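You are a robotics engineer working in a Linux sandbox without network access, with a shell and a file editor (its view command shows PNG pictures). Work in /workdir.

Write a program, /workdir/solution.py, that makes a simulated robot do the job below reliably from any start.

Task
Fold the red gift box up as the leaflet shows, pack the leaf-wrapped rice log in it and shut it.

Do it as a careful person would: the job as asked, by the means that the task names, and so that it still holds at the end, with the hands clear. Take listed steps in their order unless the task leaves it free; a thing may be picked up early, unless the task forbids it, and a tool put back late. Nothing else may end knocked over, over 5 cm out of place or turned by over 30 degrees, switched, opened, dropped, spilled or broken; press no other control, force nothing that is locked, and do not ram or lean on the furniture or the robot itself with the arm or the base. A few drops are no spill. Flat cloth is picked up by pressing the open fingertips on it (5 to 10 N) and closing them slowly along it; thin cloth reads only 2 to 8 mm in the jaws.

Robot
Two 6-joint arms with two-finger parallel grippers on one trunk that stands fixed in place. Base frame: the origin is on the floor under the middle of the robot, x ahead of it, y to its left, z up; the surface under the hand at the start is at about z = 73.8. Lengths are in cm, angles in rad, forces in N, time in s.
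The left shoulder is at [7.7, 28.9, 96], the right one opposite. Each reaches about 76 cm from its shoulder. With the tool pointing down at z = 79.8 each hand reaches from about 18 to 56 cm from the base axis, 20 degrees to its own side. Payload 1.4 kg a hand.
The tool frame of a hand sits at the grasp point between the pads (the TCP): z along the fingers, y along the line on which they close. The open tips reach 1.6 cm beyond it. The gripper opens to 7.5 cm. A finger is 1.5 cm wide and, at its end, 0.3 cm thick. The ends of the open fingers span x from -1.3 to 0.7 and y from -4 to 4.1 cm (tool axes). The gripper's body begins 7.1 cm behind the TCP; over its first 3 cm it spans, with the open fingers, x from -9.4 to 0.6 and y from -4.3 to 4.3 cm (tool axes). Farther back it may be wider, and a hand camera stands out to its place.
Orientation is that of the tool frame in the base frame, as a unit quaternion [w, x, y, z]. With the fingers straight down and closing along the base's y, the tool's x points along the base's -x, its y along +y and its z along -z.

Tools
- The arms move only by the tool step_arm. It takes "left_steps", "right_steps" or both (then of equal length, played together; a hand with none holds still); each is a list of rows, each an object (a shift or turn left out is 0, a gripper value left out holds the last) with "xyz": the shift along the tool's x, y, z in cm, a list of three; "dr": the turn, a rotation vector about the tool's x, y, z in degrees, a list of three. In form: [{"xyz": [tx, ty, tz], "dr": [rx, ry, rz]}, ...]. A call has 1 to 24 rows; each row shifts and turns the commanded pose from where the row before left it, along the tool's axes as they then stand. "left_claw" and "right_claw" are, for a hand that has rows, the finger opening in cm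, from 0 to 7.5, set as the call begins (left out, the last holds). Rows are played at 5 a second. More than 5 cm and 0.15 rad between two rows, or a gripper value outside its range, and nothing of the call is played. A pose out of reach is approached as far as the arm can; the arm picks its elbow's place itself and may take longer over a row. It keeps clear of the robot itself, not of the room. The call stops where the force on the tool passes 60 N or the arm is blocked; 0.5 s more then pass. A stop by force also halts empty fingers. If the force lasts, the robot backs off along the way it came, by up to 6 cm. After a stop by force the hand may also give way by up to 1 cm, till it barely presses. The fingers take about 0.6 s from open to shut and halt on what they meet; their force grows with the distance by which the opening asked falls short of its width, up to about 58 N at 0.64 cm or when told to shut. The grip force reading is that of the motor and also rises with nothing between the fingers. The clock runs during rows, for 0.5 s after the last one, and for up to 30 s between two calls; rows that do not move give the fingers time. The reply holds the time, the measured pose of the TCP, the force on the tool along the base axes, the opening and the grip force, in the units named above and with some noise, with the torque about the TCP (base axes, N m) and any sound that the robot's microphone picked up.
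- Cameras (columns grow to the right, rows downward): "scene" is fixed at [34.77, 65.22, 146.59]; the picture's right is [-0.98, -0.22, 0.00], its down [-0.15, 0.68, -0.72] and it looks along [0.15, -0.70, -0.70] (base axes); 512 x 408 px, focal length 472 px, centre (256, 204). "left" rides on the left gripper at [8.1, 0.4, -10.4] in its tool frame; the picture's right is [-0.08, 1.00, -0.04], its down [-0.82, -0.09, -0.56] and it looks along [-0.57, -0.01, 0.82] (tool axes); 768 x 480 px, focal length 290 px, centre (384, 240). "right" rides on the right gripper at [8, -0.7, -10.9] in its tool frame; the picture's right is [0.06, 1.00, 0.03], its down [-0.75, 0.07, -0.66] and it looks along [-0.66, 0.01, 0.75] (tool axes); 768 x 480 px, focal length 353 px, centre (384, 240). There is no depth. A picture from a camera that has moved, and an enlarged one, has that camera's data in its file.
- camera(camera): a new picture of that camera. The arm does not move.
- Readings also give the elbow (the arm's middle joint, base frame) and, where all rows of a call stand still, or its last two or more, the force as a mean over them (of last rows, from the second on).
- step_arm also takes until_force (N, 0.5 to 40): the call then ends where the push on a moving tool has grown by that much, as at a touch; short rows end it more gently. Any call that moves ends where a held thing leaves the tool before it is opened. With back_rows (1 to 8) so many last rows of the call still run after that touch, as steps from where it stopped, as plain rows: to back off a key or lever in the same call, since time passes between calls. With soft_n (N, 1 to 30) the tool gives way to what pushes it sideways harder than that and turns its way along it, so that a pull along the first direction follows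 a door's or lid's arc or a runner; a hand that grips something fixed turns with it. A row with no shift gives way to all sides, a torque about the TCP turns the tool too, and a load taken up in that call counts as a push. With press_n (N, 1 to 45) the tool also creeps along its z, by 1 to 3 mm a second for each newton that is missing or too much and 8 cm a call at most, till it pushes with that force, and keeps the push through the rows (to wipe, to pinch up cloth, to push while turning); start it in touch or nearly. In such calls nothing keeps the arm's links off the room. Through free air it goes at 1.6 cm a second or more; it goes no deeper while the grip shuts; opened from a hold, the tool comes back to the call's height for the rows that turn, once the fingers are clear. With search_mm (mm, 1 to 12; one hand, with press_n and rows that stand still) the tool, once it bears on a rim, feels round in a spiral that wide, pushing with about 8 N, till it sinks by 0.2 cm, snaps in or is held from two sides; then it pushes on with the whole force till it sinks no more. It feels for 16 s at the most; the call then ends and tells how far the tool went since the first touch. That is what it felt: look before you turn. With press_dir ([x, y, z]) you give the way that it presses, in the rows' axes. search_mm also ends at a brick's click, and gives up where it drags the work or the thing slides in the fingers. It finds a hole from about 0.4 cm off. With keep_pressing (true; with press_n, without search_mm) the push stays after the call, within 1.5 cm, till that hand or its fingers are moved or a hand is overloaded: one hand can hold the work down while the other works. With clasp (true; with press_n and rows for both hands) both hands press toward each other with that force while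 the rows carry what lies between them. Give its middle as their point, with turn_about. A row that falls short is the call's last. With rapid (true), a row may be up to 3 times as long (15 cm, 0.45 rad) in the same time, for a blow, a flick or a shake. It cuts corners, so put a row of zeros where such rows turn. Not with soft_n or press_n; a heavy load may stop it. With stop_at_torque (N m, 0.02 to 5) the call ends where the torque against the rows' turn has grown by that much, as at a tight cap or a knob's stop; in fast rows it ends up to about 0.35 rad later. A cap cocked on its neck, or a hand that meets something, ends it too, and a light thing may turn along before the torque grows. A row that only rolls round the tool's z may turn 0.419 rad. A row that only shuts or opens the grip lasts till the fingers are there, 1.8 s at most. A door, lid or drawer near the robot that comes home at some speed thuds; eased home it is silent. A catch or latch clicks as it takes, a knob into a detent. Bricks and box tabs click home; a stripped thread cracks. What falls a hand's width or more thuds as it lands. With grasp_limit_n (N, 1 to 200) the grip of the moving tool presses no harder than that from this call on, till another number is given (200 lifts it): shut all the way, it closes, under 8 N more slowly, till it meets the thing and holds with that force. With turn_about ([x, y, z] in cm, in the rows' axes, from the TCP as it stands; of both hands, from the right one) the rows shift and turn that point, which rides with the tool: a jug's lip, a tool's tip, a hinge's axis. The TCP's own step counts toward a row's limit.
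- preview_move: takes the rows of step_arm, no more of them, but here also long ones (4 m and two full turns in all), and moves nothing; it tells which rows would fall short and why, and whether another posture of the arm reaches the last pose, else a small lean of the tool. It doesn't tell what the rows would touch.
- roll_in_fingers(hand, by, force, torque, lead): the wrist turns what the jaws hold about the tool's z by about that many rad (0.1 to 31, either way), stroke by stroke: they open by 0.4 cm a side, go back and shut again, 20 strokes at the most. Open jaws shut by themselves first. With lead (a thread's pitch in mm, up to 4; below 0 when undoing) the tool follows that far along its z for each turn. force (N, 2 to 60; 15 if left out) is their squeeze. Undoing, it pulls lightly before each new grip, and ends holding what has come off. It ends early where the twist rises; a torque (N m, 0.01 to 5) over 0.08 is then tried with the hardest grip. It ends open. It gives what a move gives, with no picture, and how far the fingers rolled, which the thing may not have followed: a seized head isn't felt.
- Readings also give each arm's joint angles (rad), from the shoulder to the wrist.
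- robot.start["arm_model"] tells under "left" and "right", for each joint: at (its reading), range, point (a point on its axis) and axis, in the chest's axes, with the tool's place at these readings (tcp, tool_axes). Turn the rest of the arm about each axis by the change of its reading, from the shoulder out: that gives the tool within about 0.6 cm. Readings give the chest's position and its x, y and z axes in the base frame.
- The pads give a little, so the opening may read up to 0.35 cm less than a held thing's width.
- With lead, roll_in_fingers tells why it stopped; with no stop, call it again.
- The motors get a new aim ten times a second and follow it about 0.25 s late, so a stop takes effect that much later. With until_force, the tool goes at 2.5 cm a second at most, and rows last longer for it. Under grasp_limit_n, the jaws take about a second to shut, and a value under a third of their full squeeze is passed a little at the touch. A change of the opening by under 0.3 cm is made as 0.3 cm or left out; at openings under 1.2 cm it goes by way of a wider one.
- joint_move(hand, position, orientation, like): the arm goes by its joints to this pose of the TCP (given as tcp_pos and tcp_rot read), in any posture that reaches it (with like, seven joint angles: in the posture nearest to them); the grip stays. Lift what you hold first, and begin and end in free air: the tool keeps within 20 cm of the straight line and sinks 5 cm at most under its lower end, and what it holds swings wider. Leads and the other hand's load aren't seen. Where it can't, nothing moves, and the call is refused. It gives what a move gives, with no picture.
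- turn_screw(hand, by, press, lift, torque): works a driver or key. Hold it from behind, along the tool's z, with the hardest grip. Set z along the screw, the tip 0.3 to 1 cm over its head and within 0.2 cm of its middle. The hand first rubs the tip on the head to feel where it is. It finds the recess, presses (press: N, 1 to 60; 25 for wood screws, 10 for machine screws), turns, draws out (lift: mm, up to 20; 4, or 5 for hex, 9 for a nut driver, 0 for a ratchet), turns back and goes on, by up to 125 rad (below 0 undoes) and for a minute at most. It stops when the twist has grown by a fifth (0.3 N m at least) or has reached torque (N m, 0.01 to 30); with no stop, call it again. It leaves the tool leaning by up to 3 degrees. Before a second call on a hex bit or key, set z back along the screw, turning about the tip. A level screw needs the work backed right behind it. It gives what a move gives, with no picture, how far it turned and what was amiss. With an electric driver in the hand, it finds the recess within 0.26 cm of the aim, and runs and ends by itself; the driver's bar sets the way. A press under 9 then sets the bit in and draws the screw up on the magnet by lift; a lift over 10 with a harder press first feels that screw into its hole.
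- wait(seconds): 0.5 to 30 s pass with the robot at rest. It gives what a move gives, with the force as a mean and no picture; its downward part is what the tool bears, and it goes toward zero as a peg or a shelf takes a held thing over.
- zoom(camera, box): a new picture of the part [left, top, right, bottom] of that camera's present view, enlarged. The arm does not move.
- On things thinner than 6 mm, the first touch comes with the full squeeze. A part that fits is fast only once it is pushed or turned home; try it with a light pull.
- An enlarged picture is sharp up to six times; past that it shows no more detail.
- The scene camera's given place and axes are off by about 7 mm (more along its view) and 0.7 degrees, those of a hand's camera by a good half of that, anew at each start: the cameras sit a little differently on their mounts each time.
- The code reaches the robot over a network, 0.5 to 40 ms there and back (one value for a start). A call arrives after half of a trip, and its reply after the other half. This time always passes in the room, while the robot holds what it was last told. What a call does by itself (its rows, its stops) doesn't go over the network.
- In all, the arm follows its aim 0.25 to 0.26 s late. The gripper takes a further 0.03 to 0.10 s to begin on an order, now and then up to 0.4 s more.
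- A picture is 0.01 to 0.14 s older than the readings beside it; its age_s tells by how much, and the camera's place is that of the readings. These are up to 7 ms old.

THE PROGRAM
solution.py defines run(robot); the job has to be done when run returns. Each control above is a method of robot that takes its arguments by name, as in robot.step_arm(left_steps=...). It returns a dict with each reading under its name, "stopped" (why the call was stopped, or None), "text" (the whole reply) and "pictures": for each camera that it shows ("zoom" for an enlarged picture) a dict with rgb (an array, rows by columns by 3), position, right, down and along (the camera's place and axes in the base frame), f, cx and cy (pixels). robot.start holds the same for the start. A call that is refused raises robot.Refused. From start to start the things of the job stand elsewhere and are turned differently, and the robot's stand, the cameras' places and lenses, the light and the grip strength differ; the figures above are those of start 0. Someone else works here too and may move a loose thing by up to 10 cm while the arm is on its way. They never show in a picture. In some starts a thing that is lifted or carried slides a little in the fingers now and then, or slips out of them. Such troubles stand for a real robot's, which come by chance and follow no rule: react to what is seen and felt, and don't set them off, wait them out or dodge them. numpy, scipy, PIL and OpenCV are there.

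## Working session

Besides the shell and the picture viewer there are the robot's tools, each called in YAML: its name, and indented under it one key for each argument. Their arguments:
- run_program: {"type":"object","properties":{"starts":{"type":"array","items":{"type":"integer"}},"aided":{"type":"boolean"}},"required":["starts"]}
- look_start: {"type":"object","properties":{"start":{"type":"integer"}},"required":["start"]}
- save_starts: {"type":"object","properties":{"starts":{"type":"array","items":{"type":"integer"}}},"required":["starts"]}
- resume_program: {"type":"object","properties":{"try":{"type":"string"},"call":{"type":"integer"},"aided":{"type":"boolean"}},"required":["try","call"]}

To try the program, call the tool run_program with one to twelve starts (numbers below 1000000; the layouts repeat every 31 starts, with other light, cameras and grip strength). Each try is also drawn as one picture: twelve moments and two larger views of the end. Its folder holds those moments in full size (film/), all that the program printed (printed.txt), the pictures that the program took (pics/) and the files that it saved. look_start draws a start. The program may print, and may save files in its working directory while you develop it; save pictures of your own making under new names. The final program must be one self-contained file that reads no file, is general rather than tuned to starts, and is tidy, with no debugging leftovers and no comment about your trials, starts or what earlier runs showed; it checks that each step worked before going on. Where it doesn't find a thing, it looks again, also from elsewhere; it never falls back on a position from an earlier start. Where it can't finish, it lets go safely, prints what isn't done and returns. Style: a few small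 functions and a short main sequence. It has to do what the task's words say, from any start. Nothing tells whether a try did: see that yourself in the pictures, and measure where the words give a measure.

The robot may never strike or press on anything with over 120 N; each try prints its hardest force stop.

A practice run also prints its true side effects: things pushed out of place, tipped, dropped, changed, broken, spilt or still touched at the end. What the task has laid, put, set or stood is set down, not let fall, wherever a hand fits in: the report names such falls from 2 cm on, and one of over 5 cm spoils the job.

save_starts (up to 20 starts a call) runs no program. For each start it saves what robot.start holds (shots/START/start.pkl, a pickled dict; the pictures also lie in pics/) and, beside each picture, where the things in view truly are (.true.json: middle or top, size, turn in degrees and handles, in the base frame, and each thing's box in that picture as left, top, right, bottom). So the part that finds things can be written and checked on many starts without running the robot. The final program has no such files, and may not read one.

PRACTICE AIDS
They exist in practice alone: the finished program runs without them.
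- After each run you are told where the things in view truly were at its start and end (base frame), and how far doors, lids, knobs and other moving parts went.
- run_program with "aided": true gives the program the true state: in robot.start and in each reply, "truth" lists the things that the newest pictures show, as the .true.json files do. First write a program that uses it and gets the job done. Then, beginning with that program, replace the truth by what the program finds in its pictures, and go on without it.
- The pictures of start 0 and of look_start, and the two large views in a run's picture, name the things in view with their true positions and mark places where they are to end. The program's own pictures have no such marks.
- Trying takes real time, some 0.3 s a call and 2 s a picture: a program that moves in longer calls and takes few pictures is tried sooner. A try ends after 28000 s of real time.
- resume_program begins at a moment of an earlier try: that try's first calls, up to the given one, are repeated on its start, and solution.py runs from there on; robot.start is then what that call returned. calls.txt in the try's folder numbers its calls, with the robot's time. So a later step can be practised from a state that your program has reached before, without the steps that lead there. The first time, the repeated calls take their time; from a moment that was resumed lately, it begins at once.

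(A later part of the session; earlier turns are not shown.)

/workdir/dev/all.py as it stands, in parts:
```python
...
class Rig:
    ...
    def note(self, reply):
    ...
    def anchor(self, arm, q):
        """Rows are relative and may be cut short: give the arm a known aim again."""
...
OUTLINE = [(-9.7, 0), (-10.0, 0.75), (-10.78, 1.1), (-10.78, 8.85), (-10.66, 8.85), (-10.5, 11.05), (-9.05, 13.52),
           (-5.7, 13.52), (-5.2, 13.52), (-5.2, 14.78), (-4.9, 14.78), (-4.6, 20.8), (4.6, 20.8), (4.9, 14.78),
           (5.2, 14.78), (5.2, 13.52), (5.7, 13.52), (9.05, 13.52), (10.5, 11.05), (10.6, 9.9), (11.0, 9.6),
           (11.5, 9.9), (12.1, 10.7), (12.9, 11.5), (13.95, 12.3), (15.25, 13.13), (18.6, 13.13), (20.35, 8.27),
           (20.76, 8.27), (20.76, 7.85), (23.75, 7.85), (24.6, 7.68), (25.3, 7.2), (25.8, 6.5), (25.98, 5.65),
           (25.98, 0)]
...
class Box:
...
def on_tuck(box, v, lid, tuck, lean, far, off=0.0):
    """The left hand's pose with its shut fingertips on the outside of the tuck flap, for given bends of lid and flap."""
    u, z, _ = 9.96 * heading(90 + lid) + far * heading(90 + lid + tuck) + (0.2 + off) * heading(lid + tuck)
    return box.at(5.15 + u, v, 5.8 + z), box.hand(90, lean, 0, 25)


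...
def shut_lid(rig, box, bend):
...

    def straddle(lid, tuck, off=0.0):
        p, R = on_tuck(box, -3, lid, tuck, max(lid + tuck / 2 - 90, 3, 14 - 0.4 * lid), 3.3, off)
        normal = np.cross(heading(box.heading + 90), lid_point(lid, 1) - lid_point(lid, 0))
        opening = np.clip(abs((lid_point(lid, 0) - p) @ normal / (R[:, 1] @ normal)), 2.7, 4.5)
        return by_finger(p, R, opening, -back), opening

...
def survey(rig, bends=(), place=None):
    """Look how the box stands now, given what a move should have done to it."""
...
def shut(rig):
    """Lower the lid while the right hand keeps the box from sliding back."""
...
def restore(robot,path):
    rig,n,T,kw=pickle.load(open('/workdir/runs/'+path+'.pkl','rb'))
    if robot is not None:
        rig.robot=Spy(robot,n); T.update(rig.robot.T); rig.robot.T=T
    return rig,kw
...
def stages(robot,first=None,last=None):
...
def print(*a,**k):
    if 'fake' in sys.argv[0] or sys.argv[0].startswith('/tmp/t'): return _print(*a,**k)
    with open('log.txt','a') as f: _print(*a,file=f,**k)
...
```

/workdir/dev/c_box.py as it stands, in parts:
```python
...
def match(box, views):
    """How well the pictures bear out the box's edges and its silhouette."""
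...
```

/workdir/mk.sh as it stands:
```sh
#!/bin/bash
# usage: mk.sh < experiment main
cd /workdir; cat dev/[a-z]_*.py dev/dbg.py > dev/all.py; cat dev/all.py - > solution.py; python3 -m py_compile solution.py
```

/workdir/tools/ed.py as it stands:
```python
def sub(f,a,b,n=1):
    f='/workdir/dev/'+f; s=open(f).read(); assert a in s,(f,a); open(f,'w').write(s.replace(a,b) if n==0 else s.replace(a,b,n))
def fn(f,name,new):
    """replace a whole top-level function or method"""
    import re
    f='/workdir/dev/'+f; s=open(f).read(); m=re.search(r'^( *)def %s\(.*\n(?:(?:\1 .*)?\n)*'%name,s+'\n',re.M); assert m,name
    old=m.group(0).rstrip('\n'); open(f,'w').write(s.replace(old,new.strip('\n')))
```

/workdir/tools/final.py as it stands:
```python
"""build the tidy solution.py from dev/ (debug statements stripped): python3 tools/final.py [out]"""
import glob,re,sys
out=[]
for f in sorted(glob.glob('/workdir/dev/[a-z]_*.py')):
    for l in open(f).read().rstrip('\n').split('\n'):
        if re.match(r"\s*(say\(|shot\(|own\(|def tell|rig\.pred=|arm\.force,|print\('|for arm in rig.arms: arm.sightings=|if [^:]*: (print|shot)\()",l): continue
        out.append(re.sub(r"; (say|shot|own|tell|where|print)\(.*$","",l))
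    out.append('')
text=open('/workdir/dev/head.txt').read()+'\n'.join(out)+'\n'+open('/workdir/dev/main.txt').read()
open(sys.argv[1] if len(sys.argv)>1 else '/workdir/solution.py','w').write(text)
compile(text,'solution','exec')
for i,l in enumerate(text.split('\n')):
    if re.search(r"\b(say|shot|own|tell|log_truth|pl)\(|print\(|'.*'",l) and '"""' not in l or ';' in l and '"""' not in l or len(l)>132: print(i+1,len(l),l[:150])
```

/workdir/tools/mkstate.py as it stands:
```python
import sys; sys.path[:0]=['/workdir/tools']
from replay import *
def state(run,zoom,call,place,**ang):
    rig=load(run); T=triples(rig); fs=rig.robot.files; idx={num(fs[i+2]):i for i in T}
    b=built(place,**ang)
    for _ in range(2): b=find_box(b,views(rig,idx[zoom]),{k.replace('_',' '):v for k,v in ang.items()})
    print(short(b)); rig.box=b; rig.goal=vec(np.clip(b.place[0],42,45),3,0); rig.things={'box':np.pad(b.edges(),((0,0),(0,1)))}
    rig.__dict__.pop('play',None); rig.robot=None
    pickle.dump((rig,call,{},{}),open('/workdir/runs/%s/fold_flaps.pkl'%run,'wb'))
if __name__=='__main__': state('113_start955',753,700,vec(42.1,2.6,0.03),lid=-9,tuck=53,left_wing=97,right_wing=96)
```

View /tmp/m.png

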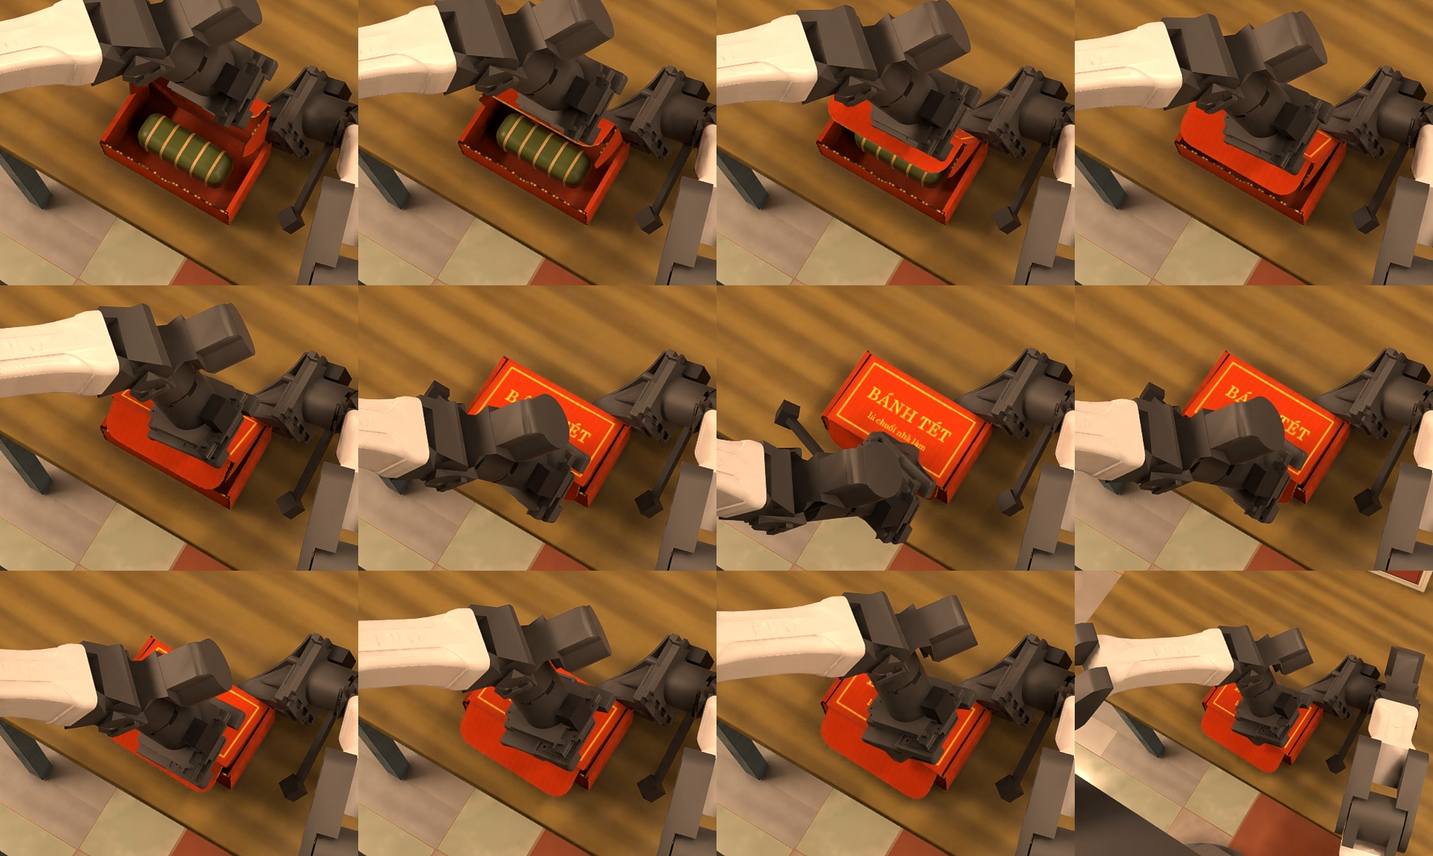

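View /tmp/m2.png

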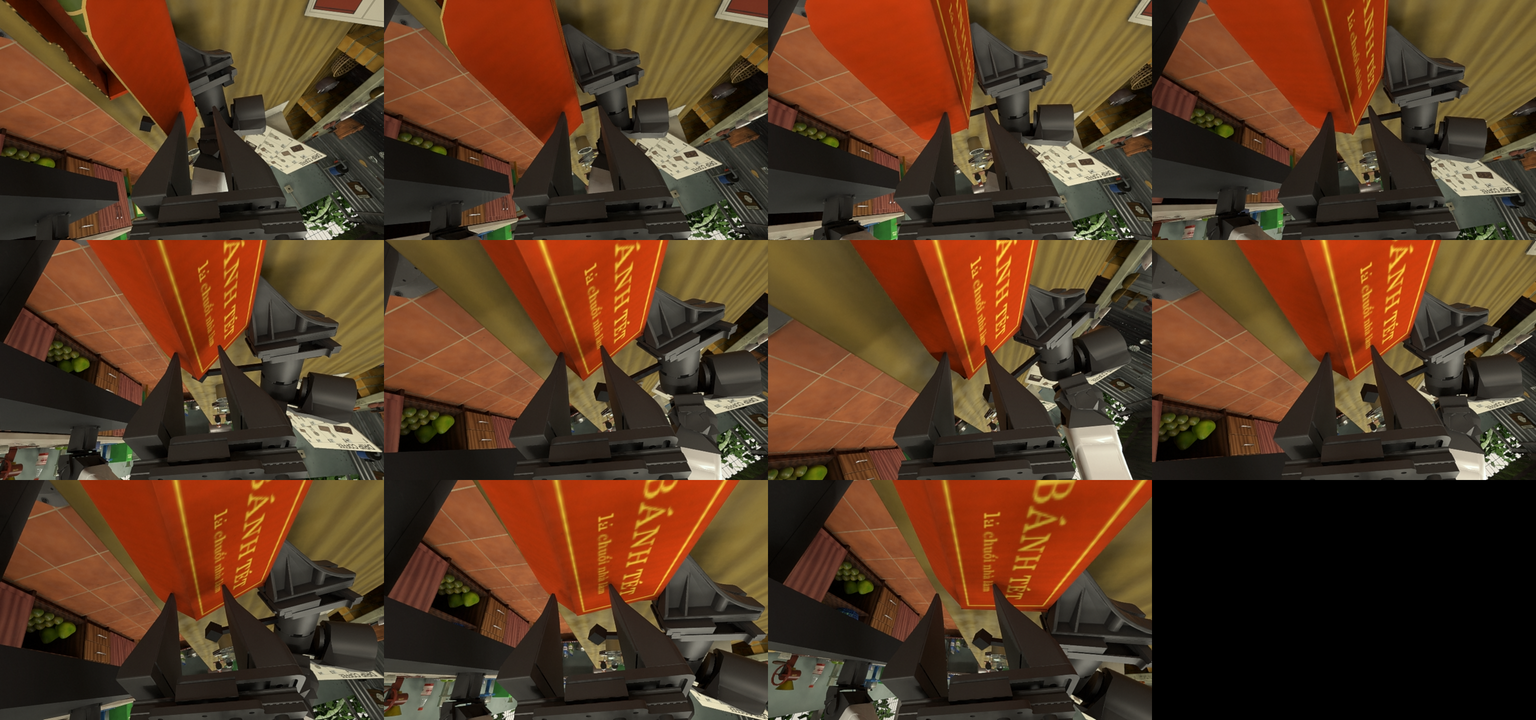

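```bash
cd /workdir; cat > tools/stroke.py <<'E'
"""lid/tuck truth along the closing stroke: python3 tools/stroke.py log.txt..."""
import sys,re
for f in sys.argv[1:]:
    st={}; out=[]
    for l in open(f):
        for k,v in re.findall(r' (lid|tuck)=(-?\d+)',l.split(' box [')[-1] if ' box [' in l else ''): st[k]=int(v)
        b=re.search(r' box \[([\d.]+)',l)
        m=re.match(r'#\d+ \[ *(\S+) +(\S+) +(\S+) *\] (\S+) tip',l)
        if m:
            if not out: x0=float(b[1])
            out.append('%d/%d'%(st['lid'],st['tuck'])+('(%.1f,%.1f|%.1f)'%(float(m[1]),float(m[3]),float(b[1])-x0) if 3<len(out)<7 else ''))
        if ' pressed ' in l and out: print(f.split('/')[1][:13].ljust(13),*out[:1],*out[3:9],'>',st['lid'],st['tuck']); out=[]
E
python3 tools/stroke.py runs/{090,091,107,108,115}_*/log.txt; grep -n "def by_finger" -A5 dev/*_*.py; grep -n "def hand" -A6 dev/c_box.py; sed -n 1,50p dev/c_box.py
```

```text
090_start0    -9/70 27/102 40/109(0.6,0.1|0.0) 64/112(0.5,0.1|0.2) 80/119(-0.0,0.4|0.3) 75/109 74/100 > 91 88
090_start1    -9/61 26/97 38/110(0.4,-0.0|0.0) 64/116(0.6,0.5|0.2) 77/118(0.4,0.6|0.2) 71/113 67/104 > 91 88
090_start13   -9/62 29/97 39/107(0.5,-0.1|0.1) 64/114(0.6,0.5|0.3) 71/117(-0.2,-0.1|0.7) 69/104 71/103 > 91 88
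090_start17   -10/58 27/99 40/109(0.7,-0.1|0.0) 68/116(0.9,0.9|0.2) 76/123(0.2,0.5|0.3) 66/123 65/111 > 91 88
090_start19   -8/62 30/97 42/110(0.5,0.0|0.1) 66/117(0.6,0.6|0.2) 78/119(0.2,0.5|0.2) 68/118 70/103 > 91 88
090_start2    -7/65 26/95 37/103(0.4,-0.3|0.0) 60/119(0.1,0.3|0.2) 71/120(-0.1,0.1|0.2) 72/106 71/103 > 91 88
090_start21   -8/66 26/99 38/110(0.5,-0.0|0.0) 62/114(0.4,0.0|0.2) 78/114(0.2,0.4|0.4) 74/108 74/101 > 91 88
090_start3    -7/68 29/102 42/114(0.7,0.1|0.0) 68/114(0.9,0.8|0.0) 82/114(0.5,0.5|0.1) 76/111 70/102 > 91 88
091_start10   -9/67 26/99 37/111(0.3,0.1|0.0) 61/114(0.4,0.1|0.1) 76/113(0.3,0.5|0.2) 73/107 71/102 > 91 88
091_start11   -6/71 26/102 37/112(0.4,0.0|0.0) 63/119(0.4,0.3|0.0) 78/119(0.2,0.5|0.0) 73/113 73/101 > 91 88
091_start12   -8/64 28/100 38/109(0.4,-0.0|0.1) 58/122(-0.0,0.0|0.2) 72/122(-0.1,0.2|0.2) 71/109 73/102 > 91 88
091_start14   -9/59 30/100 41/109(0.5,-0.1|0.0) 70/112(0.9,1.0|0.1) 81/119(0.3,0.6|0.1) 74/110 70/102 > 91 88
091_start15   -10/68 27/100 40/109(0.5,0.1|0.2) 66/113(0.7,0.7|0.3) 77/116(0.2,0.5|0.5) 72/110 70/103 > 91 88
091_start18   -7/65 28/100 44/110(0.9,0.5|0.0) 70/115(0.9,0.9|0.0) 82/118(0.3,0.6|0.0) 75/105 72/101 > 91 88
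091_start5    -10/67 29/100 39/113(0.4,0.0|0.2) 66/115(0.7,0.6|0.2) 72/122(-0.1,-0.0|0.5) 71/110 73/102 > 91 88
091_start6    -6/63 29/95 40/107(0.4,0.0|0.0) 66/112(0.7,0.6|0.0) 79/114(0.4,0.5|0.0) 73/104 72/102 > 91 88
091_start8    -12/66 27/97 40/104(0.4,0.1|0.2) 62/107(0.2,0.2|0.7) 74/108(0.0,0.1|0.7) 73/101 76/100 > 91 88
107_start12   -9/63 27/96 41/106(0.6,0.1|0.1) 66/110(0.7,0.7|0.2) 76/114(0.1,0.3|0.3) 72/114 71/103 > 91 88
107_start16   -10/68 25/98 39/108(0.5,0.1|0.0) 64/110(0.5,0.1|0.1) 79/114(0.1,0.4|0.3) 75/106 73/101 > 91 88
107_start22   -7/62 27/94 40/104(0.7,0.0|0.0) 66/110(0.8,0.6|0.0) 79/117(0.3,0.5|0.0) 73/108 71/102 > 91 88
107_start23   -11/66 28/100 39/111(0.5,0.2|0.1) 62/124(0.3,0.4|0.1) 67/130(-0.3,-0.2|0.1) 65/124 70/106 > 91 88
107_start24   -9/65 28/98 39/106(0.5,0.0|0.1) 63/114(0.3,0.2|0.4) 72/117(-0.1,-0.1|0.5) 72/109 73/102 > 91 88
107_start25   -8/62 28/96 40/105(0.6,0.0|0.0) 66/112(0.7,0.7|0.2) 78/116(0.2,0.6|0.2) 72/106 70/103 > 91 88
107_start27   -9/58 31/93 44/106(0.6,0.1|0.1) 72/111(0.9,1.1|0.2) 80/115(0.2,0.3|0.6) 77/99 72/102 > 91 88
107_start27   92/88 92/88 92/88(0.1,0.1|-0.1) 92/88(0.2,-0.1|-0.1) 92/88(0.1,-0.0|-0.1) 91/88 91/88 > 92 88
108_start20   -8/67 26/96 39/110(0.4,0.1|0.0) 65/115(0.7,0.6|0.1) 79/120(0.2,0.6|0.1) 72/111 69/103 > 91 88
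108_start26   -6/62 28/95 42/108(0.8,0.2|0.0) 68/119(0.7,0.8|0.0) 79/122(0.2,0.6|0.0) 67/122 67/110 > 91 88
108_start28   -8/67 27/100 40/106(0.6,-0.0|0.0) 67/112(0.7,0.6|0.0) 78/116(0.0,0.3|0.6) 74/107 73/101 > 91 88
108_start29   -9/59 27/95 41/106(0.7,0.1|0.0) 67/114(0.8,0.8|0.1) 80/118(0.3,0.6|0.1) 74/107 70/102 > 91 88
108_start30   -8/63 28/95 41/108(0.5,0.1|0.0) 68/112(0.8,0.8|0.1) 79/114(0.4,0.4|0.1) 74/108 69/103 > 91 88
108_start39   -9/60 32/90 38/105(0.3,-0.1|0.2) 63/114(0.4,0.3|0.3) 70/114(-0.1,-0.3|0.5) 73/102 75/101 > 91 88
108_start7    -8/63 28/97 32/114(0.2,-0.1|0.0) 63/114(0.8,0.4|0.0) 79/114(0.5,0.7|0.0) 75/112 75/100 > 91 88
108_start9    -9/57 32/89 44/100(0.7,0.0|0.1) 64/109(0.4,0.2|0.3) 76/114(-0.0,0.3|0.4) 71/111 72/102 > 91 88
115_start955  -7/52 36/76 49/87(0.9,-0.1|0.1) 78/85(1.2,1.4|0.4) 84/79(0.6,0.7|1.1) 79/71 74/60 > 88 42
dev/f_fold.py:9:def by_finger(point, R, opening, way):
dev/f_fold.py-10-    """The hand's pose that puts at `point` the fingertip which lies toward `way`."""
dev/f_fold.py-11-    return point - R[:, 1] * np.sign(R[:, 1] @ way) * opening / 2, R
dev/f_fold.py-12-
dev/f_fold.py-13-
dev/f_fold.py-14-def pry(rig, arm, box, name, along, camera, bend, hold=0, most=58):
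74:    def hand(self, camera, lean=0.0, toward=0.0, slant=0.0):
75-        return attitude(camera + self.heading, lean, toward + self.heading, slant)
76-
77-    def slope(self, name):
78-        """A flap's bend, with that of the narrow strip it hangs from."""
79-        return self.angles[name] + (self.angles[PANELS[name][0]] if name.endswith("inner") else 0)
80-

# ------------------------------------------------------- the box as it folds

def mirrored(half):
    return half + [(u, -v) for u, v in half[::-1]]


def lay_out_panels():
    """Each panel's parent, a point of its crease, the way it extends from there, and its corners."""
    panels = {
        "base": (None, (0, 0), (1, 0), mirrored([(-5.09, 9.075), (5.09, 9.075)])),
        "front": ("base", (-5.09, 0), (-1, 0), mirrored(OUTLINE[1:4] + [(-5.09, 8.85)])),
        "back": ("base", (5.09, 0), (1, 0), mirrored([(5.09, 8.85), (10.8, 8.85)])),
        "lid": ("back", (10.8, 0), (1, 0), mirrored([(10.8, 8.27), (20.76, 8.27)])),
        "tuck": ("lid", (20.76, 0), (1, 0), mirrored(OUTLINE[29:35]))}
    ear = [(5.33, 8.85), (5.33, 13.3), (5.7, 13.52), (9.05, 13.52), (10.5, 11.05), (10.66, 8.85)]
    for side, sign in (("left", 1), ("right", -1)):
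        for name, parent, crease, corners in (
                ("front ear", "front", 8.85, [(-u, v) for u, v in ear[::-1]]),
                ("back ear", "back", 8.85, ear),
                ("outer", "base", 9.075, [(-5.2, 9.075), (-5.2, 14.78), (5.2, 14.78), (5.2, 9.075)]),
                ("top", side + " outer", 14.78, [(-4.9, 14.78), (-4.9, 15.27), (4.9, 15.27), (4.9, 14.78)]),
                ("inner", side + " top", 15.27, [(-4.88, 15.27), (-4.6, 20.8), (4.6, 20.8), (4.88, 15.27)]),
                ("wing", "lid", 8.27, [(11.03, 8.27), (11.14, 9.05)] + OUTLINE[21:28])):
            panels[f"{side} {name}"] = parent, (0, sign * crease), (0, sign), [(u, sign * v) for u, v in corners[::sign]]
    return {name: (parent, vec(*point, 0), vec(*way, 0), np.c_[corners, np.zeros(len(corners))])
            for name, (parent, point, way, corners) in panels.items()}


PANELS = lay_out_panels()
NAMES = list(PANELS)
RANGES = {name: (-50 if name == "lid" else -15, 100 if name in NAMES[:4] or "outer" in name else 118) for name in NAMES}


def lay_out_edges():
    """Points along all cuts and creases: place, outward direction, panel, and the crease it lies on (or -1)."""
    rows = []
    for index, (name, (_, _, _, corners)) in enumerate(PANELS.items()):
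        for a, b in zip(corners, np.roll(corners, -1, 0)):
            creases = [i for i, (other, (parent, point, way, _)) in enumerate(PANELS.items())
                       if parent and name in (other, parent) and abs((a - point) @ way) + abs((b - point) @ way) < 0.02]
            count = int(np.linalg.norm(b - a) / 0.6)
            if index not in creases:
                rows += [(a + (b - a) * (i + 0.5) / count, np.cross(UP, unit(b - a)), index, max(creases, default=-1))
                         for i in range(count)]
    return [np.array(column) for column in zip(*rows)]


def long_sides(corners):
    """Six lines that bound a panel, as columns that give a negative product with (u, v, 1) inside it."""
```

```bash
cd /workdir && python3 - <<'E'
import sys; sys.path[:0]=['tools','dev']
from ed import *
sub('dev/g_lid.py',"""    def straddle(lid, tuck, off=0.0):
        p, R = on_tuck(box, -3, lid, tuck, max(lid + tuck / 2 - 90, 3, 14 - 0.4 * lid), 3.3, off)
""","""    def straddle(lid, tuck, off=0.0):
        far = np.interp(lid, [32, 68], [4.3, 3.3])
        p, R = on_tuck(box, -3, lid, tuck, max(lid + tuck / 2 - 90, 3, 14 - 0.4 * lid), far, off)
""")
import all as A
print(A.OUTLINE[29:35]); import builtins; builtins.print(A.OUTLINE[21:35])
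E
rm -f log.txt
cat > /tmp/shut955.py <<'E'
@guarded
def run(robot):
    rig=restore(robot,'113_start955/fold_flaps')[0]; RIG[:]=[rig]
    rig.note(rig.robot.wait(seconds=0.5))
    for arm in rig.arms: rig.anchor(arm,arm.q)
    survey(rig)
    shut(rig)
E
./mk.sh < /tmp/shut955.py; grep -n "far = np.interp" dev/g_lid.py
```

```text
Traceback (most recent call last):
  File "<stdin>", line 3, in <module>
  File "/workdir/tools/ed.py", line 2, in sub
    f='/workdir/dev/'+f; s=open(f).read(); assert a in s,(f,a); open(f,'w').write(s.replace(a,b) if n==0 else s.replace(a,b,n))
                           ~~~~^^^
FileNotFoundError: [Errno 2] No such file or directory: '/workdir/dev/dev/g_lid.py'
```

resume_program:
  try: "113_start955"
  call: 700
  aided: true

```text
start 955: the program ran to its end; ended at 1346 s after 46 calls; force stops 0; side effects: none; picture: runs/116_start955/film.png
truly, at the start (base frame, cm): red gift box middle [40.6, 5.2, 73.9], turned -103.0 degrees; leaf-wrapped rice log middle [63.2, -14.6, 76.0], turned 40.0 degrees; red gift box inside top [40.9, 5.1, 74.0], turned -103.0 degrees; red gift box left front ear middle [35.4, 17.7, 73.9], turned to -0.0 degrees (shut 90.0, open 0.0); red gift box left outer wall middle [43.2, 16.8, 73.9], turned to -0.0 degrees (shut 90.0, open 0.0); red gift box left wall top middle [43.9, 19.8, 73.9], turned to -0.0 degrees (shut 90.0, open 0.0); red gift box left inner wall middle [44.5, 22.8, 73.9], turned to -0.0 degrees (shut 90.0, open 0.0); red gift box front wall middle [32.8, 6.9, 73.9], turned to -0.0 degrees (shut 90.0, open 0.0); red gift box right inner wall middle [36.6, -12.4, 73.9], turned to -0.0 degrees (shut 90.0, open 0.0); red gift box right wall top middle [37.2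, -9.5, 73.9], turned to -0.0 degrees (shut 90.0, open 0.0); red gift box right front ear middle [30.5, -3.9, 73.9], turned to -0.0 degrees (shut 90.0, open 0.0); red gift box right outer wall middle [37.9, -6.5, 73.9], turned to -0.0 degrees (shut 90.0, open 0.0); red gift box left back ear middle [50.6, 14.3, 73.9], turned to -0.0 degrees (shut 90.0, open 0.0); red gift box right back ear middle [45.7, -7.3, 73.9], turned to -0.0 degrees (shut 90.0, open 0.0); red gift box back wall middle [48.3, 3.4, 73.9], turned to -0.0 degrees (shut 90.0, open 0.0); red gift box left lid wing middle [58.4, 11.8, 73.9], turned to -0.0 degrees (shut 90.0, open 0.0)
truly, at the end (base frame, cm): red gift box middle [42.4, 2.6, 73.8], turned -92.0 degrees; leaf-wrapped rice log middle [42.4, 2.7, 76.1], turned 178.0 degrees; red gift box left lid wing middle [42.2, 10.7, 80.7], turned to 95.9 degrees (shut 90.0, open 0.0); red gift box tuck flap middle [36.6, 2.8, 84.8], turned to 43.5 degrees (shut 90.0, open 0.0); red gift box left wall top middle [42.6, 11.5, 79.5], turned to 90.9 degrees (shut 90.0, open 0.0); red gift box left outer wall middle [42.6, 11.7, 76.7], turned to 89.5 degrees (shut 90.0, open 0.0); red gift box right lid wing middle [41.7, -5.4, 80.7], turned to 96.3 degrees (shut 90.0, open 0.0); red gift box right wall top middle [42.1, -6.2, 79.5], turned to 94.3 degrees (shut 90.0, open 0.0); red gift box lid middle [43.2, 2.6, 82.4], turned to 54.6 degrees (shut 90.0, open 0.0); red gift box right outer wall middle [42.1, -6.5, 76.7], turned to 89.6 degrees (shut 90.0, open 0.0); red gift box front wall middle [37.3, 2.8, 76.7], turned to 90.7 degrees (shut 90.0, open 0.0); filter chamber middle [45.2, -48.2, 76.5], turned -132.0 degrees; red gift box back wall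 middle [47.4, 2.5, 76.7], turned to 91.0 degrees (shut 90.0, open 0.0)
truly, parts that move: red gift box left front ear turns from 90 (shut) to 0 (open) degrees: -0 at the start, -0 to -0 on the way, -0 at the end; red gift box left outer wall turns from 90 (shut) to 0 (open) degrees: -0 at the start, -0 to 89.5 on the way, 89.5 at the end; red gift box left wall top turns from 90 (shut) to 0 (open) degrees: -0 at the start, -0 to 90.9 on the way, 90.9 at the end; red gift box left inner wall turns from 90 (shut) to 0 (open) degrees: -0 at the start, -0 to 88.4 on the way, 88.4 at the end; red gift box front wall turns from 90 (shut) to 0 (open) degrees: -0 at the start, -0 to 91.4 on the way, 90.7 at the end; red gift box right inner wall turns from 90 (shut) to 0 (open) degrees: -0 at the start, -0 to 85 on the way, 85 at the end; red gift box right wall top turns from 90 (shut) to 0 (open) degrees: -0 at the start, -0 to 94.3 on the way, 94.3 at the end; red gift box right front ear turns from 90 (shut) to 0 (open) degrees: -0 at the start, -0 to 89.8 on the way, 89.8 at the end
```

```bash
cd /workdir && cp bak/112/solution.py solution.py; d=$(ls -d runs/* | tail -1); echo $d; cut -c1-170 $d/log.txt; python3 tools/stroke.py $d/log.txt
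```

```text
runs/116_start955
off [0.35 0.12 0.  ]
#706 survey [42.   2.6] 2  {} box [41.7, 2.5, 73.8] 2 t0 F=90 B=91 lid=-8 tuck=50 oL=90 tL=91 iL=88 oR=90 tR=94 iR=85 wL=96 wR=96
#711 survey [41.9  2.6] 2  {} box [41.7, 2.6, 73.9] 1 t0 eBL=90
#714 [0.09 0.08 0.03] 2.8 tip [47.71 -0.25 18.57] aim [47.64 -0.34 18.74] F [ 5. -3.  0.] box [41.7, 2.6, 73.8] 1 t0 lid=-7 tuck=51 eFR=90
#716 [-0.03  0.05 -0.21] 3.1 tip [45.35 -0.3  17.7 ] aim [44.83 -0.13 17.34] F [ 1. -0. -0.] box [41.7, 2.6, 73.8] 1 t0 lid=7 tuck=53
#718 [-0.09  0.15 -0.26] 3.3 tip [43.49 -0.46 16.04] aim [43.17 -0.33 15.26] F [ 2. -1.  2.] box [41.7, 2.6, 73.8] 1 t0 lid=21 tuck=62
#720 [ 0.57  0.02 -0.28] 3.5 tip [41.59 -0.37 14.03] aim [41.85 -0.01 12.89] F [ 4. -3.  4.] box [41.7, 2.6, 73.8] 1 t0 lid=37 tuck=69
#722 [1.04 0.08 0.05] 3.6 tip [40.54 -0.45 11.7 ] aim [41.94 -0.18 10.91] F [-8.  3.  2.] box [41.8, 2.6, 73.8] 2 t0 B=90 lid=51 tuck=84 eBL=89
#724 [ 1.3  -0.03  1.38] 3.4 tip [38.88 -0.38  7.71] aim [41.   -0.27  8.86] F [-2. -1.  0.] box [42.1, 2.7, 73.9] 1 t0 lid=80 tuck=82
#726 [ 0.7  -0.01  0.68] 3.4 tip [38.89 -0.42  6.64] aim [40.49 -0.1   7.29] F [-3.  1.  7.] box [42.8, 2.7, 73.8] 0 t0 F=91 B=91 lid=85 tuck=76 eBL=90
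#728 [-0.19 -0.14 -0.29] 3.8 tip [39.21 -0.31  7.56] aim [40.35 -0.17  8.02] F [-7.  4.  1.] box [42.8, 2.7, 73.8] 0 t0 lid=79 tuck=69
#730 [-0.84 -0.11 -0.77] 4.4 tip [39.27 -0.36  8.02] aim [39.6  -0.23  7.78] F [-5.  3.  1.] box [42.8, 2.7, 73.9] 0 t0 lid=75 tuck=57
#732 [-1.07 -0.05 -0.69] 4.9 tip [39.05 -0.43  7.73] aim [38.69 -0.3   7.16] F [-7.  6.  1.] box [42.7, 2.6, 73.9] 0 t0 lid=78 tuck=50
#734 [-0.82  0.13 -0.6 ] 4.9 tip [38.77 -0.62  7.01] aim [37.98 -0.35  6.13] F [-4.  2.  1.] box [42.6, 2.6, 73.8] 0 t0 lid=87 tuck=48
#737 pressed tip [38.71 -0.65  6.88] aim [37.27  0.43  4.68] F [ 2. -0.  7.] box [42.6, 2.6, 73.8] 0 t0 lid=88 tuck=44
#746 survey [42.6  2.5] -2  {iL:179>188} box [42.4, 2.6, 73.8] -2 t0 lid=55
CRASH Trouble('the lid does not stay shut') [('run', 1814), ('shut', 1650), ('until', 1463)]
116_start955  -7/51 37/69 51/84(1.0,0.1|0.1) 80/82(1.3,1.4|0.4) 85/76(0.7,0.7|1.1) 79/69 75/57 > 88 44
```

```bash
cd /workdir && python3 - <<'E'
import sys; sys.path[:0]=['tools','dev']
from ed import *
sub('g_lid.py',"""    def straddle(lid, tuck, off=0.0):
        p, R = on_tuck(box, -3, lid, tuck, max(lid + tuck / 2 - 90, 3, 14 - 0.4 * lid), 3.3, off)
""","""    def straddle(lid, tuck, off=0.0):
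        far = np.interp(lid, [32, 68], [4.3, 3.3])
        p, R = on_tuck(box, -3, lid, tuck, max(lid + tuck / 2 - 90, 3, 14 - 0.4 * lid), far, off)
""")
import all as A
print(A.OUTLINE[21:35])
E
./mk.sh < /tmp/shut955.py; grep -n "far = np.interp" solution.py
```

```text
[(11.5, 9.9), (12.1, 10.7), (12.9, 11.5), (13.95, 12.3), (15.25, 13.13), (18.6, 13.13), (20.35, 8.27), (20.76, 8.27), (20.76, 7.85), (23.75, 7.85), (24.6, 7.68), (25.3, 7.2), (25.8, 6.5), (25.98, 5.65)]
1414:        far = np.interp(lid, [32, 68], [4.3, 3.3])
```

resume_program:
  try: "113_start955"
  call: 700
  aided: true

```text
start 955: the program ran to its end; ended at 1348 s after 46 calls; force stops 0; side effects: none; picture: runs/117_start955/film.png
truly, at the start (base frame, cm): red gift box middle [40.6, 5.2, 73.9], turned -103.0 degrees; leaf-wrapped rice log middle [63.2, -14.6, 76.0], turned 40.0 degrees; red gift box inside top [40.9, 5.1, 74.0], turned -103.0 degrees; red gift box left front ear middle [35.4, 17.7, 73.9], turned to -0.0 degrees (shut 90.0, open 0.0); red gift box left outer wall middle [43.2, 16.8, 73.9], turned to -0.0 degrees (shut 90.0, open 0.0); red gift box left wall top middle [43.9, 19.8, 73.9], turned to -0.0 degrees (shut 90.0, open 0.0); red gift box left inner wall middle [44.5, 22.8, 73.9], turned to -0.0 degrees (shut 90.0, open 0.0); red gift box front wall middle [32.8, 6.9, 73.9], turned to -0.0 degrees (shut 90.0, open 0.0); red gift box right inner wall middle [36.6, -12.4, 73.9], turned to -0.0 degrees (shut 90.0, open 0.0); red gift box right wall top middle [37.2, -9.5, 73.9], turned to -0.0 degrees (shut 90.0, open 0.0); red gift box right front ear middle [30.5, -3.9, 73.9], turned to -0.0 degrees (shut 90.0, open 0.0); red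 gift box right outer wall middle [37.9, -6.5, 73.9], turned to -0.0 degrees (shut 90.0, open 0.0); red gift box left back ear middle [50.6, 14.3, 73.9], turned to -0.0 degrees (shut 90.0, open 0.0); red gift box right back ear middle [45.7, -7.3, 73.9], turned to -0.0 degrees (shut 90.0, open 0.0); red gift box back wall middle [48.3, 3.4, 73.9], turned to -0.0 degrees (shut 90.0, open 0.0); red gift box left lid wing middle [58.4, 11.8, 73.9], turned to -0.0 degrees (shut 90.0, open 0.0)
truly, at the end (base frame, cm): red gift box middle [41.6, 2.7, 73.8], turned -90.0 degrees; red gift box left wall top middle [41.5, 11.5, 79.5], turned to 90.9 degrees (shut 90.0, open 0.0); red gift box left outer wall middle [41.5, 11.8, 76.7], turned to 89.5 degrees (shut 90.0, open 0.0); red gift box left lid wing middle [41.5, 10.7, 77.2], turned to 95.9 degrees (shut 90.0, open 0.0); red gift box left inner wall middle [41.5, 11.2, 76.8], turned to 88.4 degrees (shut 90.0, open 0.0); red gift box right wall top middle [41.6, -6.2, 79.5], turned to 94.3 degrees (shut 90.0, open 0.0); red gift box right outer wall middle [41.6, -6.4, 76.7], turned to 89.6 degrees (shut 90.0, open 0.0); red gift box right lid wing middle [41.6, -5.4, 77.2], turned to 96.3 degrees (shut 90.0, open 0.0); red gift box right inner wall middle [41.6, -5.9, 76.7], turned to 85.0 degrees (shut 90.0, open 0.0); red gift box lid middle [41.6, 2.7, 79.3], turned to 91.1 degrees (shut 90.0, open 0.0); red gift box front wall middle [36.4, 2.6, 76.7], turned to 89.1 degrees (shut 90.0, open 0.0); red gift box tuck flap middle [36.6, 2.6, 76.6], turned to 88.5 degrees (shut 90.0, open 0.0); filter chamber middle [45.2, -48.2, 76.5], turned -132.0 degrees; red gift box back wall middle [46.6, 2.7, 76.7], turned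 to 91.3 degrees (shut 90.0, open 0.0)
truly, parts that move: red gift box left front ear turns from 90 (shut) to 0 (open) degrees: -0 at the start, -0 to -0 on the way, -0 at the end; red gift box left outer wall turns from 90 (shut) to 0 (open) degrees: -0 at the start, -0 to 89.5 on the way, 89.5 at the end; red gift box left wall top turns from 90 (shut) to 0 (open) degrees: -0 at the start, -0 to 90.9 on the way, 90.9 at the end; red gift box left inner wall turns from 90 (shut) to 0 (open) degrees: -0 at the start, -0 to 88.4 on the way, 88.4 at the end; red gift box front wall turns from 90 (shut) to 0 (open) degrees: -0 at the start, -0 to 90.1 on the way, 89.1 at the end; red gift box right inner wall turns from 90 (shut) to 0 (open) degrees: -0 at the start, -0 to 85 on the way, 85 at the end; red gift box right wall top turns from 90 (shut) to 0 (open) degrees: -0 at the start, -0 to 94.3 on the way, 94.3 at the end; red gift box right front ear turns from 90 (shut) to 0 (open) degrees: -0 at the start, -0 to 89.8 on the way, 89.8 at the end
```

```bash
cd /workdir && cp bak/112/solution.py solution.py; d=$(ls -d runs/* | tail -1); echo $d; cut -c1-170 $d/log.txt; python3 tools/stroke.py $d/log.txt
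```

```text
runs/117_start955
off [0.35 0.11 0.  ]
#706 survey [42.1  2.6] 2  {} box [41.7, 2.5, 73.8] 2 t0 F=90 B=91 lid=-8 tuck=50 oL=90 tL=91 iL=88 oR=90 tR=94 iR=85 wL=96 wR=96
#711 survey [41.8  2.7] 2  {} box [41.7, 2.6, 73.8] 1 t0 eBL=90
#714 [0.06 0.06 0.03] 3.6 tip [47.37 -0.19 19.45] aim [47.28 -0.29 19.61] F [ 4. -2.  0.] box [41.7, 2.6, 73.8] 1 t0 lid=-7 tuck=51 eFR=90
#716 [-0.09  0.03 -0.12] 4.0 tip [44.84 -0.24 18.09] aim [44.37 -0.24 17.93] F [ 5. -3.  2.] box [41.7, 2.6, 73.8] 1 t0 lid=7 tuck=57
#718 [-0.01  0.13 -0.31] 4.3 tip [42.82 -0.4  16.1 ] aim [42.57 -0.3  15.32] F [ 2. -0.  2.] box [41.7, 2.6, 73.8] 1 t0 lid=18 tuck=72
#720 [ 0.38  0.05 -0.05] 4.5 tip [41.36 -0.36 13.35] aim [41.54 -0.08 12.5 ] F [-1. -0.  4.] box [41.7, 2.6, 73.8] 1 t0 lid=32 tuck=90
#722 [ 0.49  0.14 -0.08] 4.5 tip [40.91 -0.46 11.03] aim [41.69 -0.18 10.34] F [-2.  0.  3.] box [41.8, 2.6, 73.8] 2 t0 lid=41 tuck=105
#724 [-0.48  0.2  -0.12] 3.7 tip [40.77 -0.56  8.9 ] aim [40.67 -0.2   8.63] F [ 2. -2.  1.] box [41.8, 2.6, 73.8] 2 t0 lid=53 tuck=129
#726 [-0.61  0.24 -0.4 ] 3.4 tip [40.17 -0.61  7.72] aim [39.47  0.13  6.48] F [0. 0. 2.] box [41.8, 2.6, 73.8] 1 t0 lid=64 tuck=135
#728 [-0.69  0.11 -0.22] 3.8 tip [39.67 -0.51  7.5 ] aim [38.99  0.14  6.7 ] F [-4.  3.  0.] box [41.8, 2.6, 73.8] 1 t0 lid=69 tuck=119
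#730 [-0.36 -0.03 -0.15] 4.4 tip [38.76 -0.38  7.39] aim [37.91  0.27  6.35] F [-4.  3.  2.] box [41.6, 2.7, 73.8] 0 t0 lid=74 tuck=102
#732 [-0.31 -0.1   0.04] 4.9 tip [38.26 -0.33  7.01] aim [37.28  0.25  6.1 ] F [-7.  5.  1.] box [41.6, 2.7, 73.8] 0 t0 F=89 lid=84 tuck=95
#734 [-0.11  0.04 -0.14] 4.9 tip [38.02 -0.47  6.55] aim [37.06  0.19  5.5 ] F [-7.  5.  3.] box [41.6, 2.7, 73.8] 0 t0 lid=91 tuck=88
#737 pressed tip [38.13 -0.44  6.61] aim [37.59  0.4   5.06] F [-2.  2.  4.] box [41.6, 2.7, 73.8] 0 t0 
#746 survey [41.7  2.6] 1  {lid:91>87 wR:96>87} box [41.6, 2.7, 73.8] 0 t0 
117_start955  -7/51 32/90 41/105(0.5,-0.1|0.1) 53/129(-0.5,-0.1|0.1) 64/135(-0.6,-0.4|0.1) 69/119 74/102 > 91 88
```

```bash
cd /workdir
grep -H "SAVED fold_flaps" runs/{107_start23,107_start27,108_start9,108_start20}/log.txt; ls runs/113_start955/pics/*zoom.png | grep -n 683; grep zoom runs/113_start955/calls.txt | sed -n 37,42p
cat > /tmp/shutx.py <<'E'
@guarded
def run(robot): stages(robot,'STATE/fold_flaps')
E
sed s/STATE/107_start23/ /tmp/shutx.py | ./mk.sh
```

```text
runs/107_start23/log.txt:SAVED fold_flaps call 763
runs/107_start27/log.txt:SAVED fold_flaps call 823
runs/108_start9/log.txt:SAVED fold_flaps call 792
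runs/108_start20/log.txt:SAVED fold_flaps call 740
39:runs/113_start955/pics/683_zoom.png
589 1131.2 s zoom
600 1151.2 s zoom
631 1188.8 s zoom
652 1220.2 s zoom
676 1257.5 s zoom
700 1295.9 s zoom
```

resume_program:
  try: "107_start23"
  call: 763
  aided: true

```text
start 23: the program ran to its end; ended at 1408 s after 40 calls; force stops 0; side effects: none; picture: runs/118_start23/film.png
truly, at the start (base frame, cm): red gift box middle [53.6, 9.0, 73.9], turned 19.0 degrees; leaf-wrapped rice log middle [56.5, -16.2, 75.9], turned 44.0 degrees; red gift box inside top [53.4, 9.4, 74.0], turned 19.0 degrees; red gift box left lid wing middle [38.6, 20.7, 73.9], turned to -0.0 degrees (shut 90.0, open 0.0); red gift box left back ear middle [40.6, 12.8, 73.9], turned to -0.0 degrees (shut 90.0, open 0.0); red gift box lid middle [48.4, 23.9, 73.9], turned to -0.0 degrees (shut 90.0, open 0.0); red gift box back wall middle [51.0, 16.5, 73.9], turned to -0.0 degrees (shut 90.0, open 0.0); red gift box left outer wall middle [42.3, 5.1, 73.9], turned to -0.0 degrees (shut 90.0, open 0.0); red gift box tuck flap middle [46.0, 31.1, 73.8], turned to 0.0 degrees (shut 90.0, open 0.0); red gift box left wall top middle [39.4, 4.1, 73.9], turned to -0.0 degrees (shut 90.0, open 0.0); red gift box left inner wall middle [36.5, 3.1, 73.9], turned to -0.0 degrees (shut 90.0, open 0.0); filter chamber middle [45.9, -48.0, 76.6], turned -91.0 degrees; red gift box right lid wing middle [58.2, 27.4, 73.9], turned to -0.0 degrees (shut 90.0, open 0.0); red gift box left front ear middle [45.6, -1.9, 73.9], turned to -0.0 degrees (shut 90.0, open 0.0); glass with sweet milk middle [40.6, -61.5, 78.2], turned -123.0 degrees; red gift box right back ear middle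 [61.5, 20.0, 73.9], turned to -0.0 degrees (shut 90.0, open 0.0)
truly, at the end (base frame, cm): red gift box middle [40.6, 3.7, 73.8], turned -92.0 degrees; red gift box left wall top middle [40.9, 12.5, 79.5], turned to 93.0 degrees (shut 90.0, open 0.0); red gift box left outer wall middle [40.9, 12.8, 76.7], turned to 89.5 degrees (shut 90.0, open 0.0); red gift box left lid wing middle [40.9, 11.7, 77.2], turned to 96.0 degrees (shut 90.0, open 0.0); red gift box left inner wall middle [40.9, 12.2, 76.7], turned to 86.3 degrees (shut 90.0, open 0.0); red gift box right wall top middle [40.3, -5.2, 79.5], turned to 95.1 degrees (shut 90.0, open 0.0); red gift box lid middle [40.6, 3.7, 79.3], turned to 91.1 degrees (shut 90.0, open 0.0); red gift box front wall middle [35.5, 3.8, 76.7], turned to 89.1 degrees (shut 90.0, open 0.0); red gift box tuck flap middle [35.7, 3.8, 76.6], turned to 88.5 degrees (shut 90.0, open 0.0); red gift box right outer wall middle [40.3, -5.4, 76.7], turned to 89.6 degrees (shut 90.0, open 0.0); red gift box right lid wing middle [40.3, -4.4, 77.2], turned to 96.4 degrees (shut 90.0, open 0.0); red gift box right inner wall middle [40.4, -4.9, 76.7], turned to 84.2 degrees (shut 90.0, open 0.0); red gift box back wall middle [45.7, 3.5, 76.7], turned to 91.3 degrees (shut 90.0, open 0.0); filter chamber middle [45.9, -48.0, 76.6], turned -91.0 degrees
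truly, parts that move: red gift box left lid wing turns from 90 (shut) to 0 (open) degrees: -0 at the start, -0 to 164.8 on the way, 96 at the end; red gift box left back ear turns from 90 (shut) to 0 (open) degrees: -0 at the start, -14.9 to 162.8 on the way, 89.5 at the end; red gift box lid turns from 90 (shut) to 0 (open) degrees: -0 at the start, -54.8 to 91.1 on the way, 91.1 at the end; red gift box back wall turns from 90 (shut) to 0 (open) degrees: -0 at the start, -0.2 to 147.8 on the way, 91.3 at the end; red gift box left outer wall turns from 90 (shut) to 0 (open) degrees: -0 at the start, -0.2 to 90.6 on the way, 89.5 at the end; red gift box tuck flap turns from 90 (shut) to 0 (open) degrees: 0 at the start, 0 to 131 on the way, 88.5 at the end; red gift box left wall top turns from 90 (shut) to 0 (open) degrees: -0 at the start, -2.2 to 100.4 on the way, 93 at the end; red gift box left inner wall turns from 90 (shut) to 0 (open) degrees: -0 at the start, -0.4 to 107.5 on the way, 86.3 at the end
```

```bash
cd /workdir && d=$(ls -d runs/* | tail -1); python3 tools/stroke.py $d/log.txt; tail -3 $d/log.txt | cut -c1-200; sed s/STATE/108_start9/ /tmp/shutx.py | ./mk.sh
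```

```text
118_start23   -12/66 28/100 34/114(0.1,-0.1|0.1) 55/127(-0.0,-0.0|0.1) 65/131(-0.3,-0.3|0.1) 66/123 71/104 > 91 88
#794 pressed tip [36.78  0.48  6.57] aim [36.3   1.21  5.1 ] F [-2.  1.  4.] box [40.6, 3.7, 73.8] -2 t0 
#803 survey [39.6  3.6] -2  {wR:96>86} box [40.6, 3.7, 73.8] -2 t0 
SAVED shut call 803
```

resume_program:
  try: "108_start9"
  call: 792
  aided: true

```text
start 9: the program ran to its end; ended at 1401 s after 40 calls; force stops 0; side effects: none; picture: runs/119_start9/film.png
truly, at the start (base frame, cm): red gift box middle [34.0, 15.9, 75.0], turned -149.0 degrees; leaf-wrapped rice log middle [39.8, -15.7, 77.1], turned 148.0 degrees; red gift box inside top [34.2, 15.6, 75.1], turned -149.0 degrees; filter chamber middle [34.9, -42.4, 77.5], turned -50.0 degrees; red gift box front wall middle [29.9, 22.7, 75.0], turned to -0.0 degrees (shut 90.0, open 0.0); red gift box left front ear middle [39.4, 28.3, 75.0], turned to -0.0 degrees (shut 90.0, open 0.0); red gift box left outer wall middle [44.2, 22.1, 75.0], turned to -0.0 degrees (shut 90.0, open 0.0); red gift box back wall middle [38.1, 9.1, 75.0], turned to -0.1 degrees (shut 90.0, open 0.0); glass with sweet milk middle [29.9, -57.3, 78.9], turned -107.0 degrees; red gift box left wall top middle [46.8, 23.7, 75.0], turned to -0.0 degrees (shut 90.0, open 0.0); red gift box right front ear middle [20.5, 16.8, 75.0], turned to -0.0 degrees (shut 90.0, open 0.0); red gift box right outer wall middle [23.8, 9.7, 75.0], turned to -0.0 degrees (shut 90.0, open 0.0); red gift box left back ear middle [47.5, 15.0, 75.1], turned to -0.0 degrees (shut 90.0, open 0.0); red gift box left inner wall middle [49.4, 25.3, 75.0], turned to -0.0 degrees (shut 90.0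, open 0.0); red gift box right back ear middle [28.6, 3.5, 75.0], turned to -0.0 degrees (shut 90.0, open 0.0); red gift box right wall top middle [21.1, 8.1, 75.0], turned to -0.0 degrees (shut 90.0, open 0.0)
truly, at the end (base frame, cm): red gift box middle [41.0, 3.4, 75.0], turned -88.0 degrees; red gift box left wall top middle [40.7, 12.3, 80.7], turned to 91.9 degrees (shut 90.0, open 0.0); red gift box left outer wall middle [40.7, 12.5, 77.9], turned to 89.5 degrees (shut 90.0, open 0.0); red gift box left lid wing middle [40.7, 11.4, 78.4], turned to 95.6 degrees (shut 90.0, open 0.0); red gift box left inner wall middle [40.7, 12.0, 77.9], turned to 87.3 degrees (shut 90.0, open 0.0); filter chamber middle [34.9, -42.4, 77.5], turned -50.0 degrees; red gift box right wall top middle [41.2, -5.5, 80.7], turned to 92.9 degrees (shut 90.0, open 0.0); red gift box right outer wall middle [41.2, -5.7, 77.9], turned to 89.5 degrees (shut 90.0, open 0.0); red gift box lid middle [41.0, 3.4, 80.5], turned to 91.1 degrees (shut 90.0, open 0.0); red gift box right lid wing middle [41.1, -4.7, 78.4], turned to 94.9 degrees (shut 90.0, open 0.0); red gift box right inner wall middle [41.2, -5.2, 77.9], turned to 86.4 degrees (shut 90.0, open 0.0); red gift box front wall middle [35.8, 3.3, 77.8], turned to 89.1 degrees (shut 90.0, open 0.0); red gift box tuck flap middle [36.0, 3.3, 77.8], turned to 88.4 degrees (shut 90.0, open 0.0); red gift box back wall middle [46.0, 3.5, 77.9], turned to 91.3 degrees (shut 90.0, open 0.0); glass with sweet milk middle [29.9, -57.3, 78.9], turned -107.0 degrees; filter plate middle [50.2, -50.9, 75.9], turned -88.0 degrees
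truly, parts that move: red gift box front wall turns from 90 (shut) to 0 (open) degrees: -0 at the start, -0 to 148.9 on the way, 89.1 at the end; red gift box left front ear turns from 90 (shut) to 0 (open) degrees: -0 at the start, -26.9 to 172 on the way, 89.6 at the end; red gift box left outer wall turns from 90 (shut) to 0 (open) degrees: -0 at the start, -1.5 to 90.6 on the way, 89.5 at the end; red gift box back wall turns from 90 (shut) to 0 (open) degrees: -0.1 at the start, -1.1 to 146.3 on the way, 91.3 at the end; red gift box left wall top turns from 90 (shut) to 0 (open) degrees: -0 at the start, -4.2 to 94.6 on the way, 91.9 at the end; red gift box right front ear turns from 90 (shut) to 0 (open) degrees: -0 at the start, -26.9 to 172 on the way, 89.5 at the end; red gift box right outer wall turns from 90 (shut) to 0 (open) degrees: -0 at the start, -1 to 90.5 on the way, 89.5 at the end; red gift box left back ear turns from 90 (shut) to 0 (open) degrees: -0 at the start, -11.5 to 169.5 on the way, 89.5 at the end
```

```bash
cd /workdir && cp bak/112/solution.py solution.py; d=$(ls -d runs/* | tail -1); python3 tools/stroke.py $d/log.txt; tail -3 $d/log.txt | cut -c1-200
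```

```text
119_start9    -8/57 31/94 39/106(0.3,-0.3|0.1) 59/125(-0.1,0.2|0.2) 69/128(-0.3,-0.2|0.2) 70/114 73/103 > 91 88
#823 pressed tip [37.63 -0.17  6.68] aim [37.07  0.64  5.09] F [-2.  1.  5.] box [41.0, 3.4, 75.0] 2 t0 
#832 survey [41.4  3.2] 1  {wR:95>86} box [41.0, 3.4, 75.0] 2 t0 
SAVED shut call 832
```

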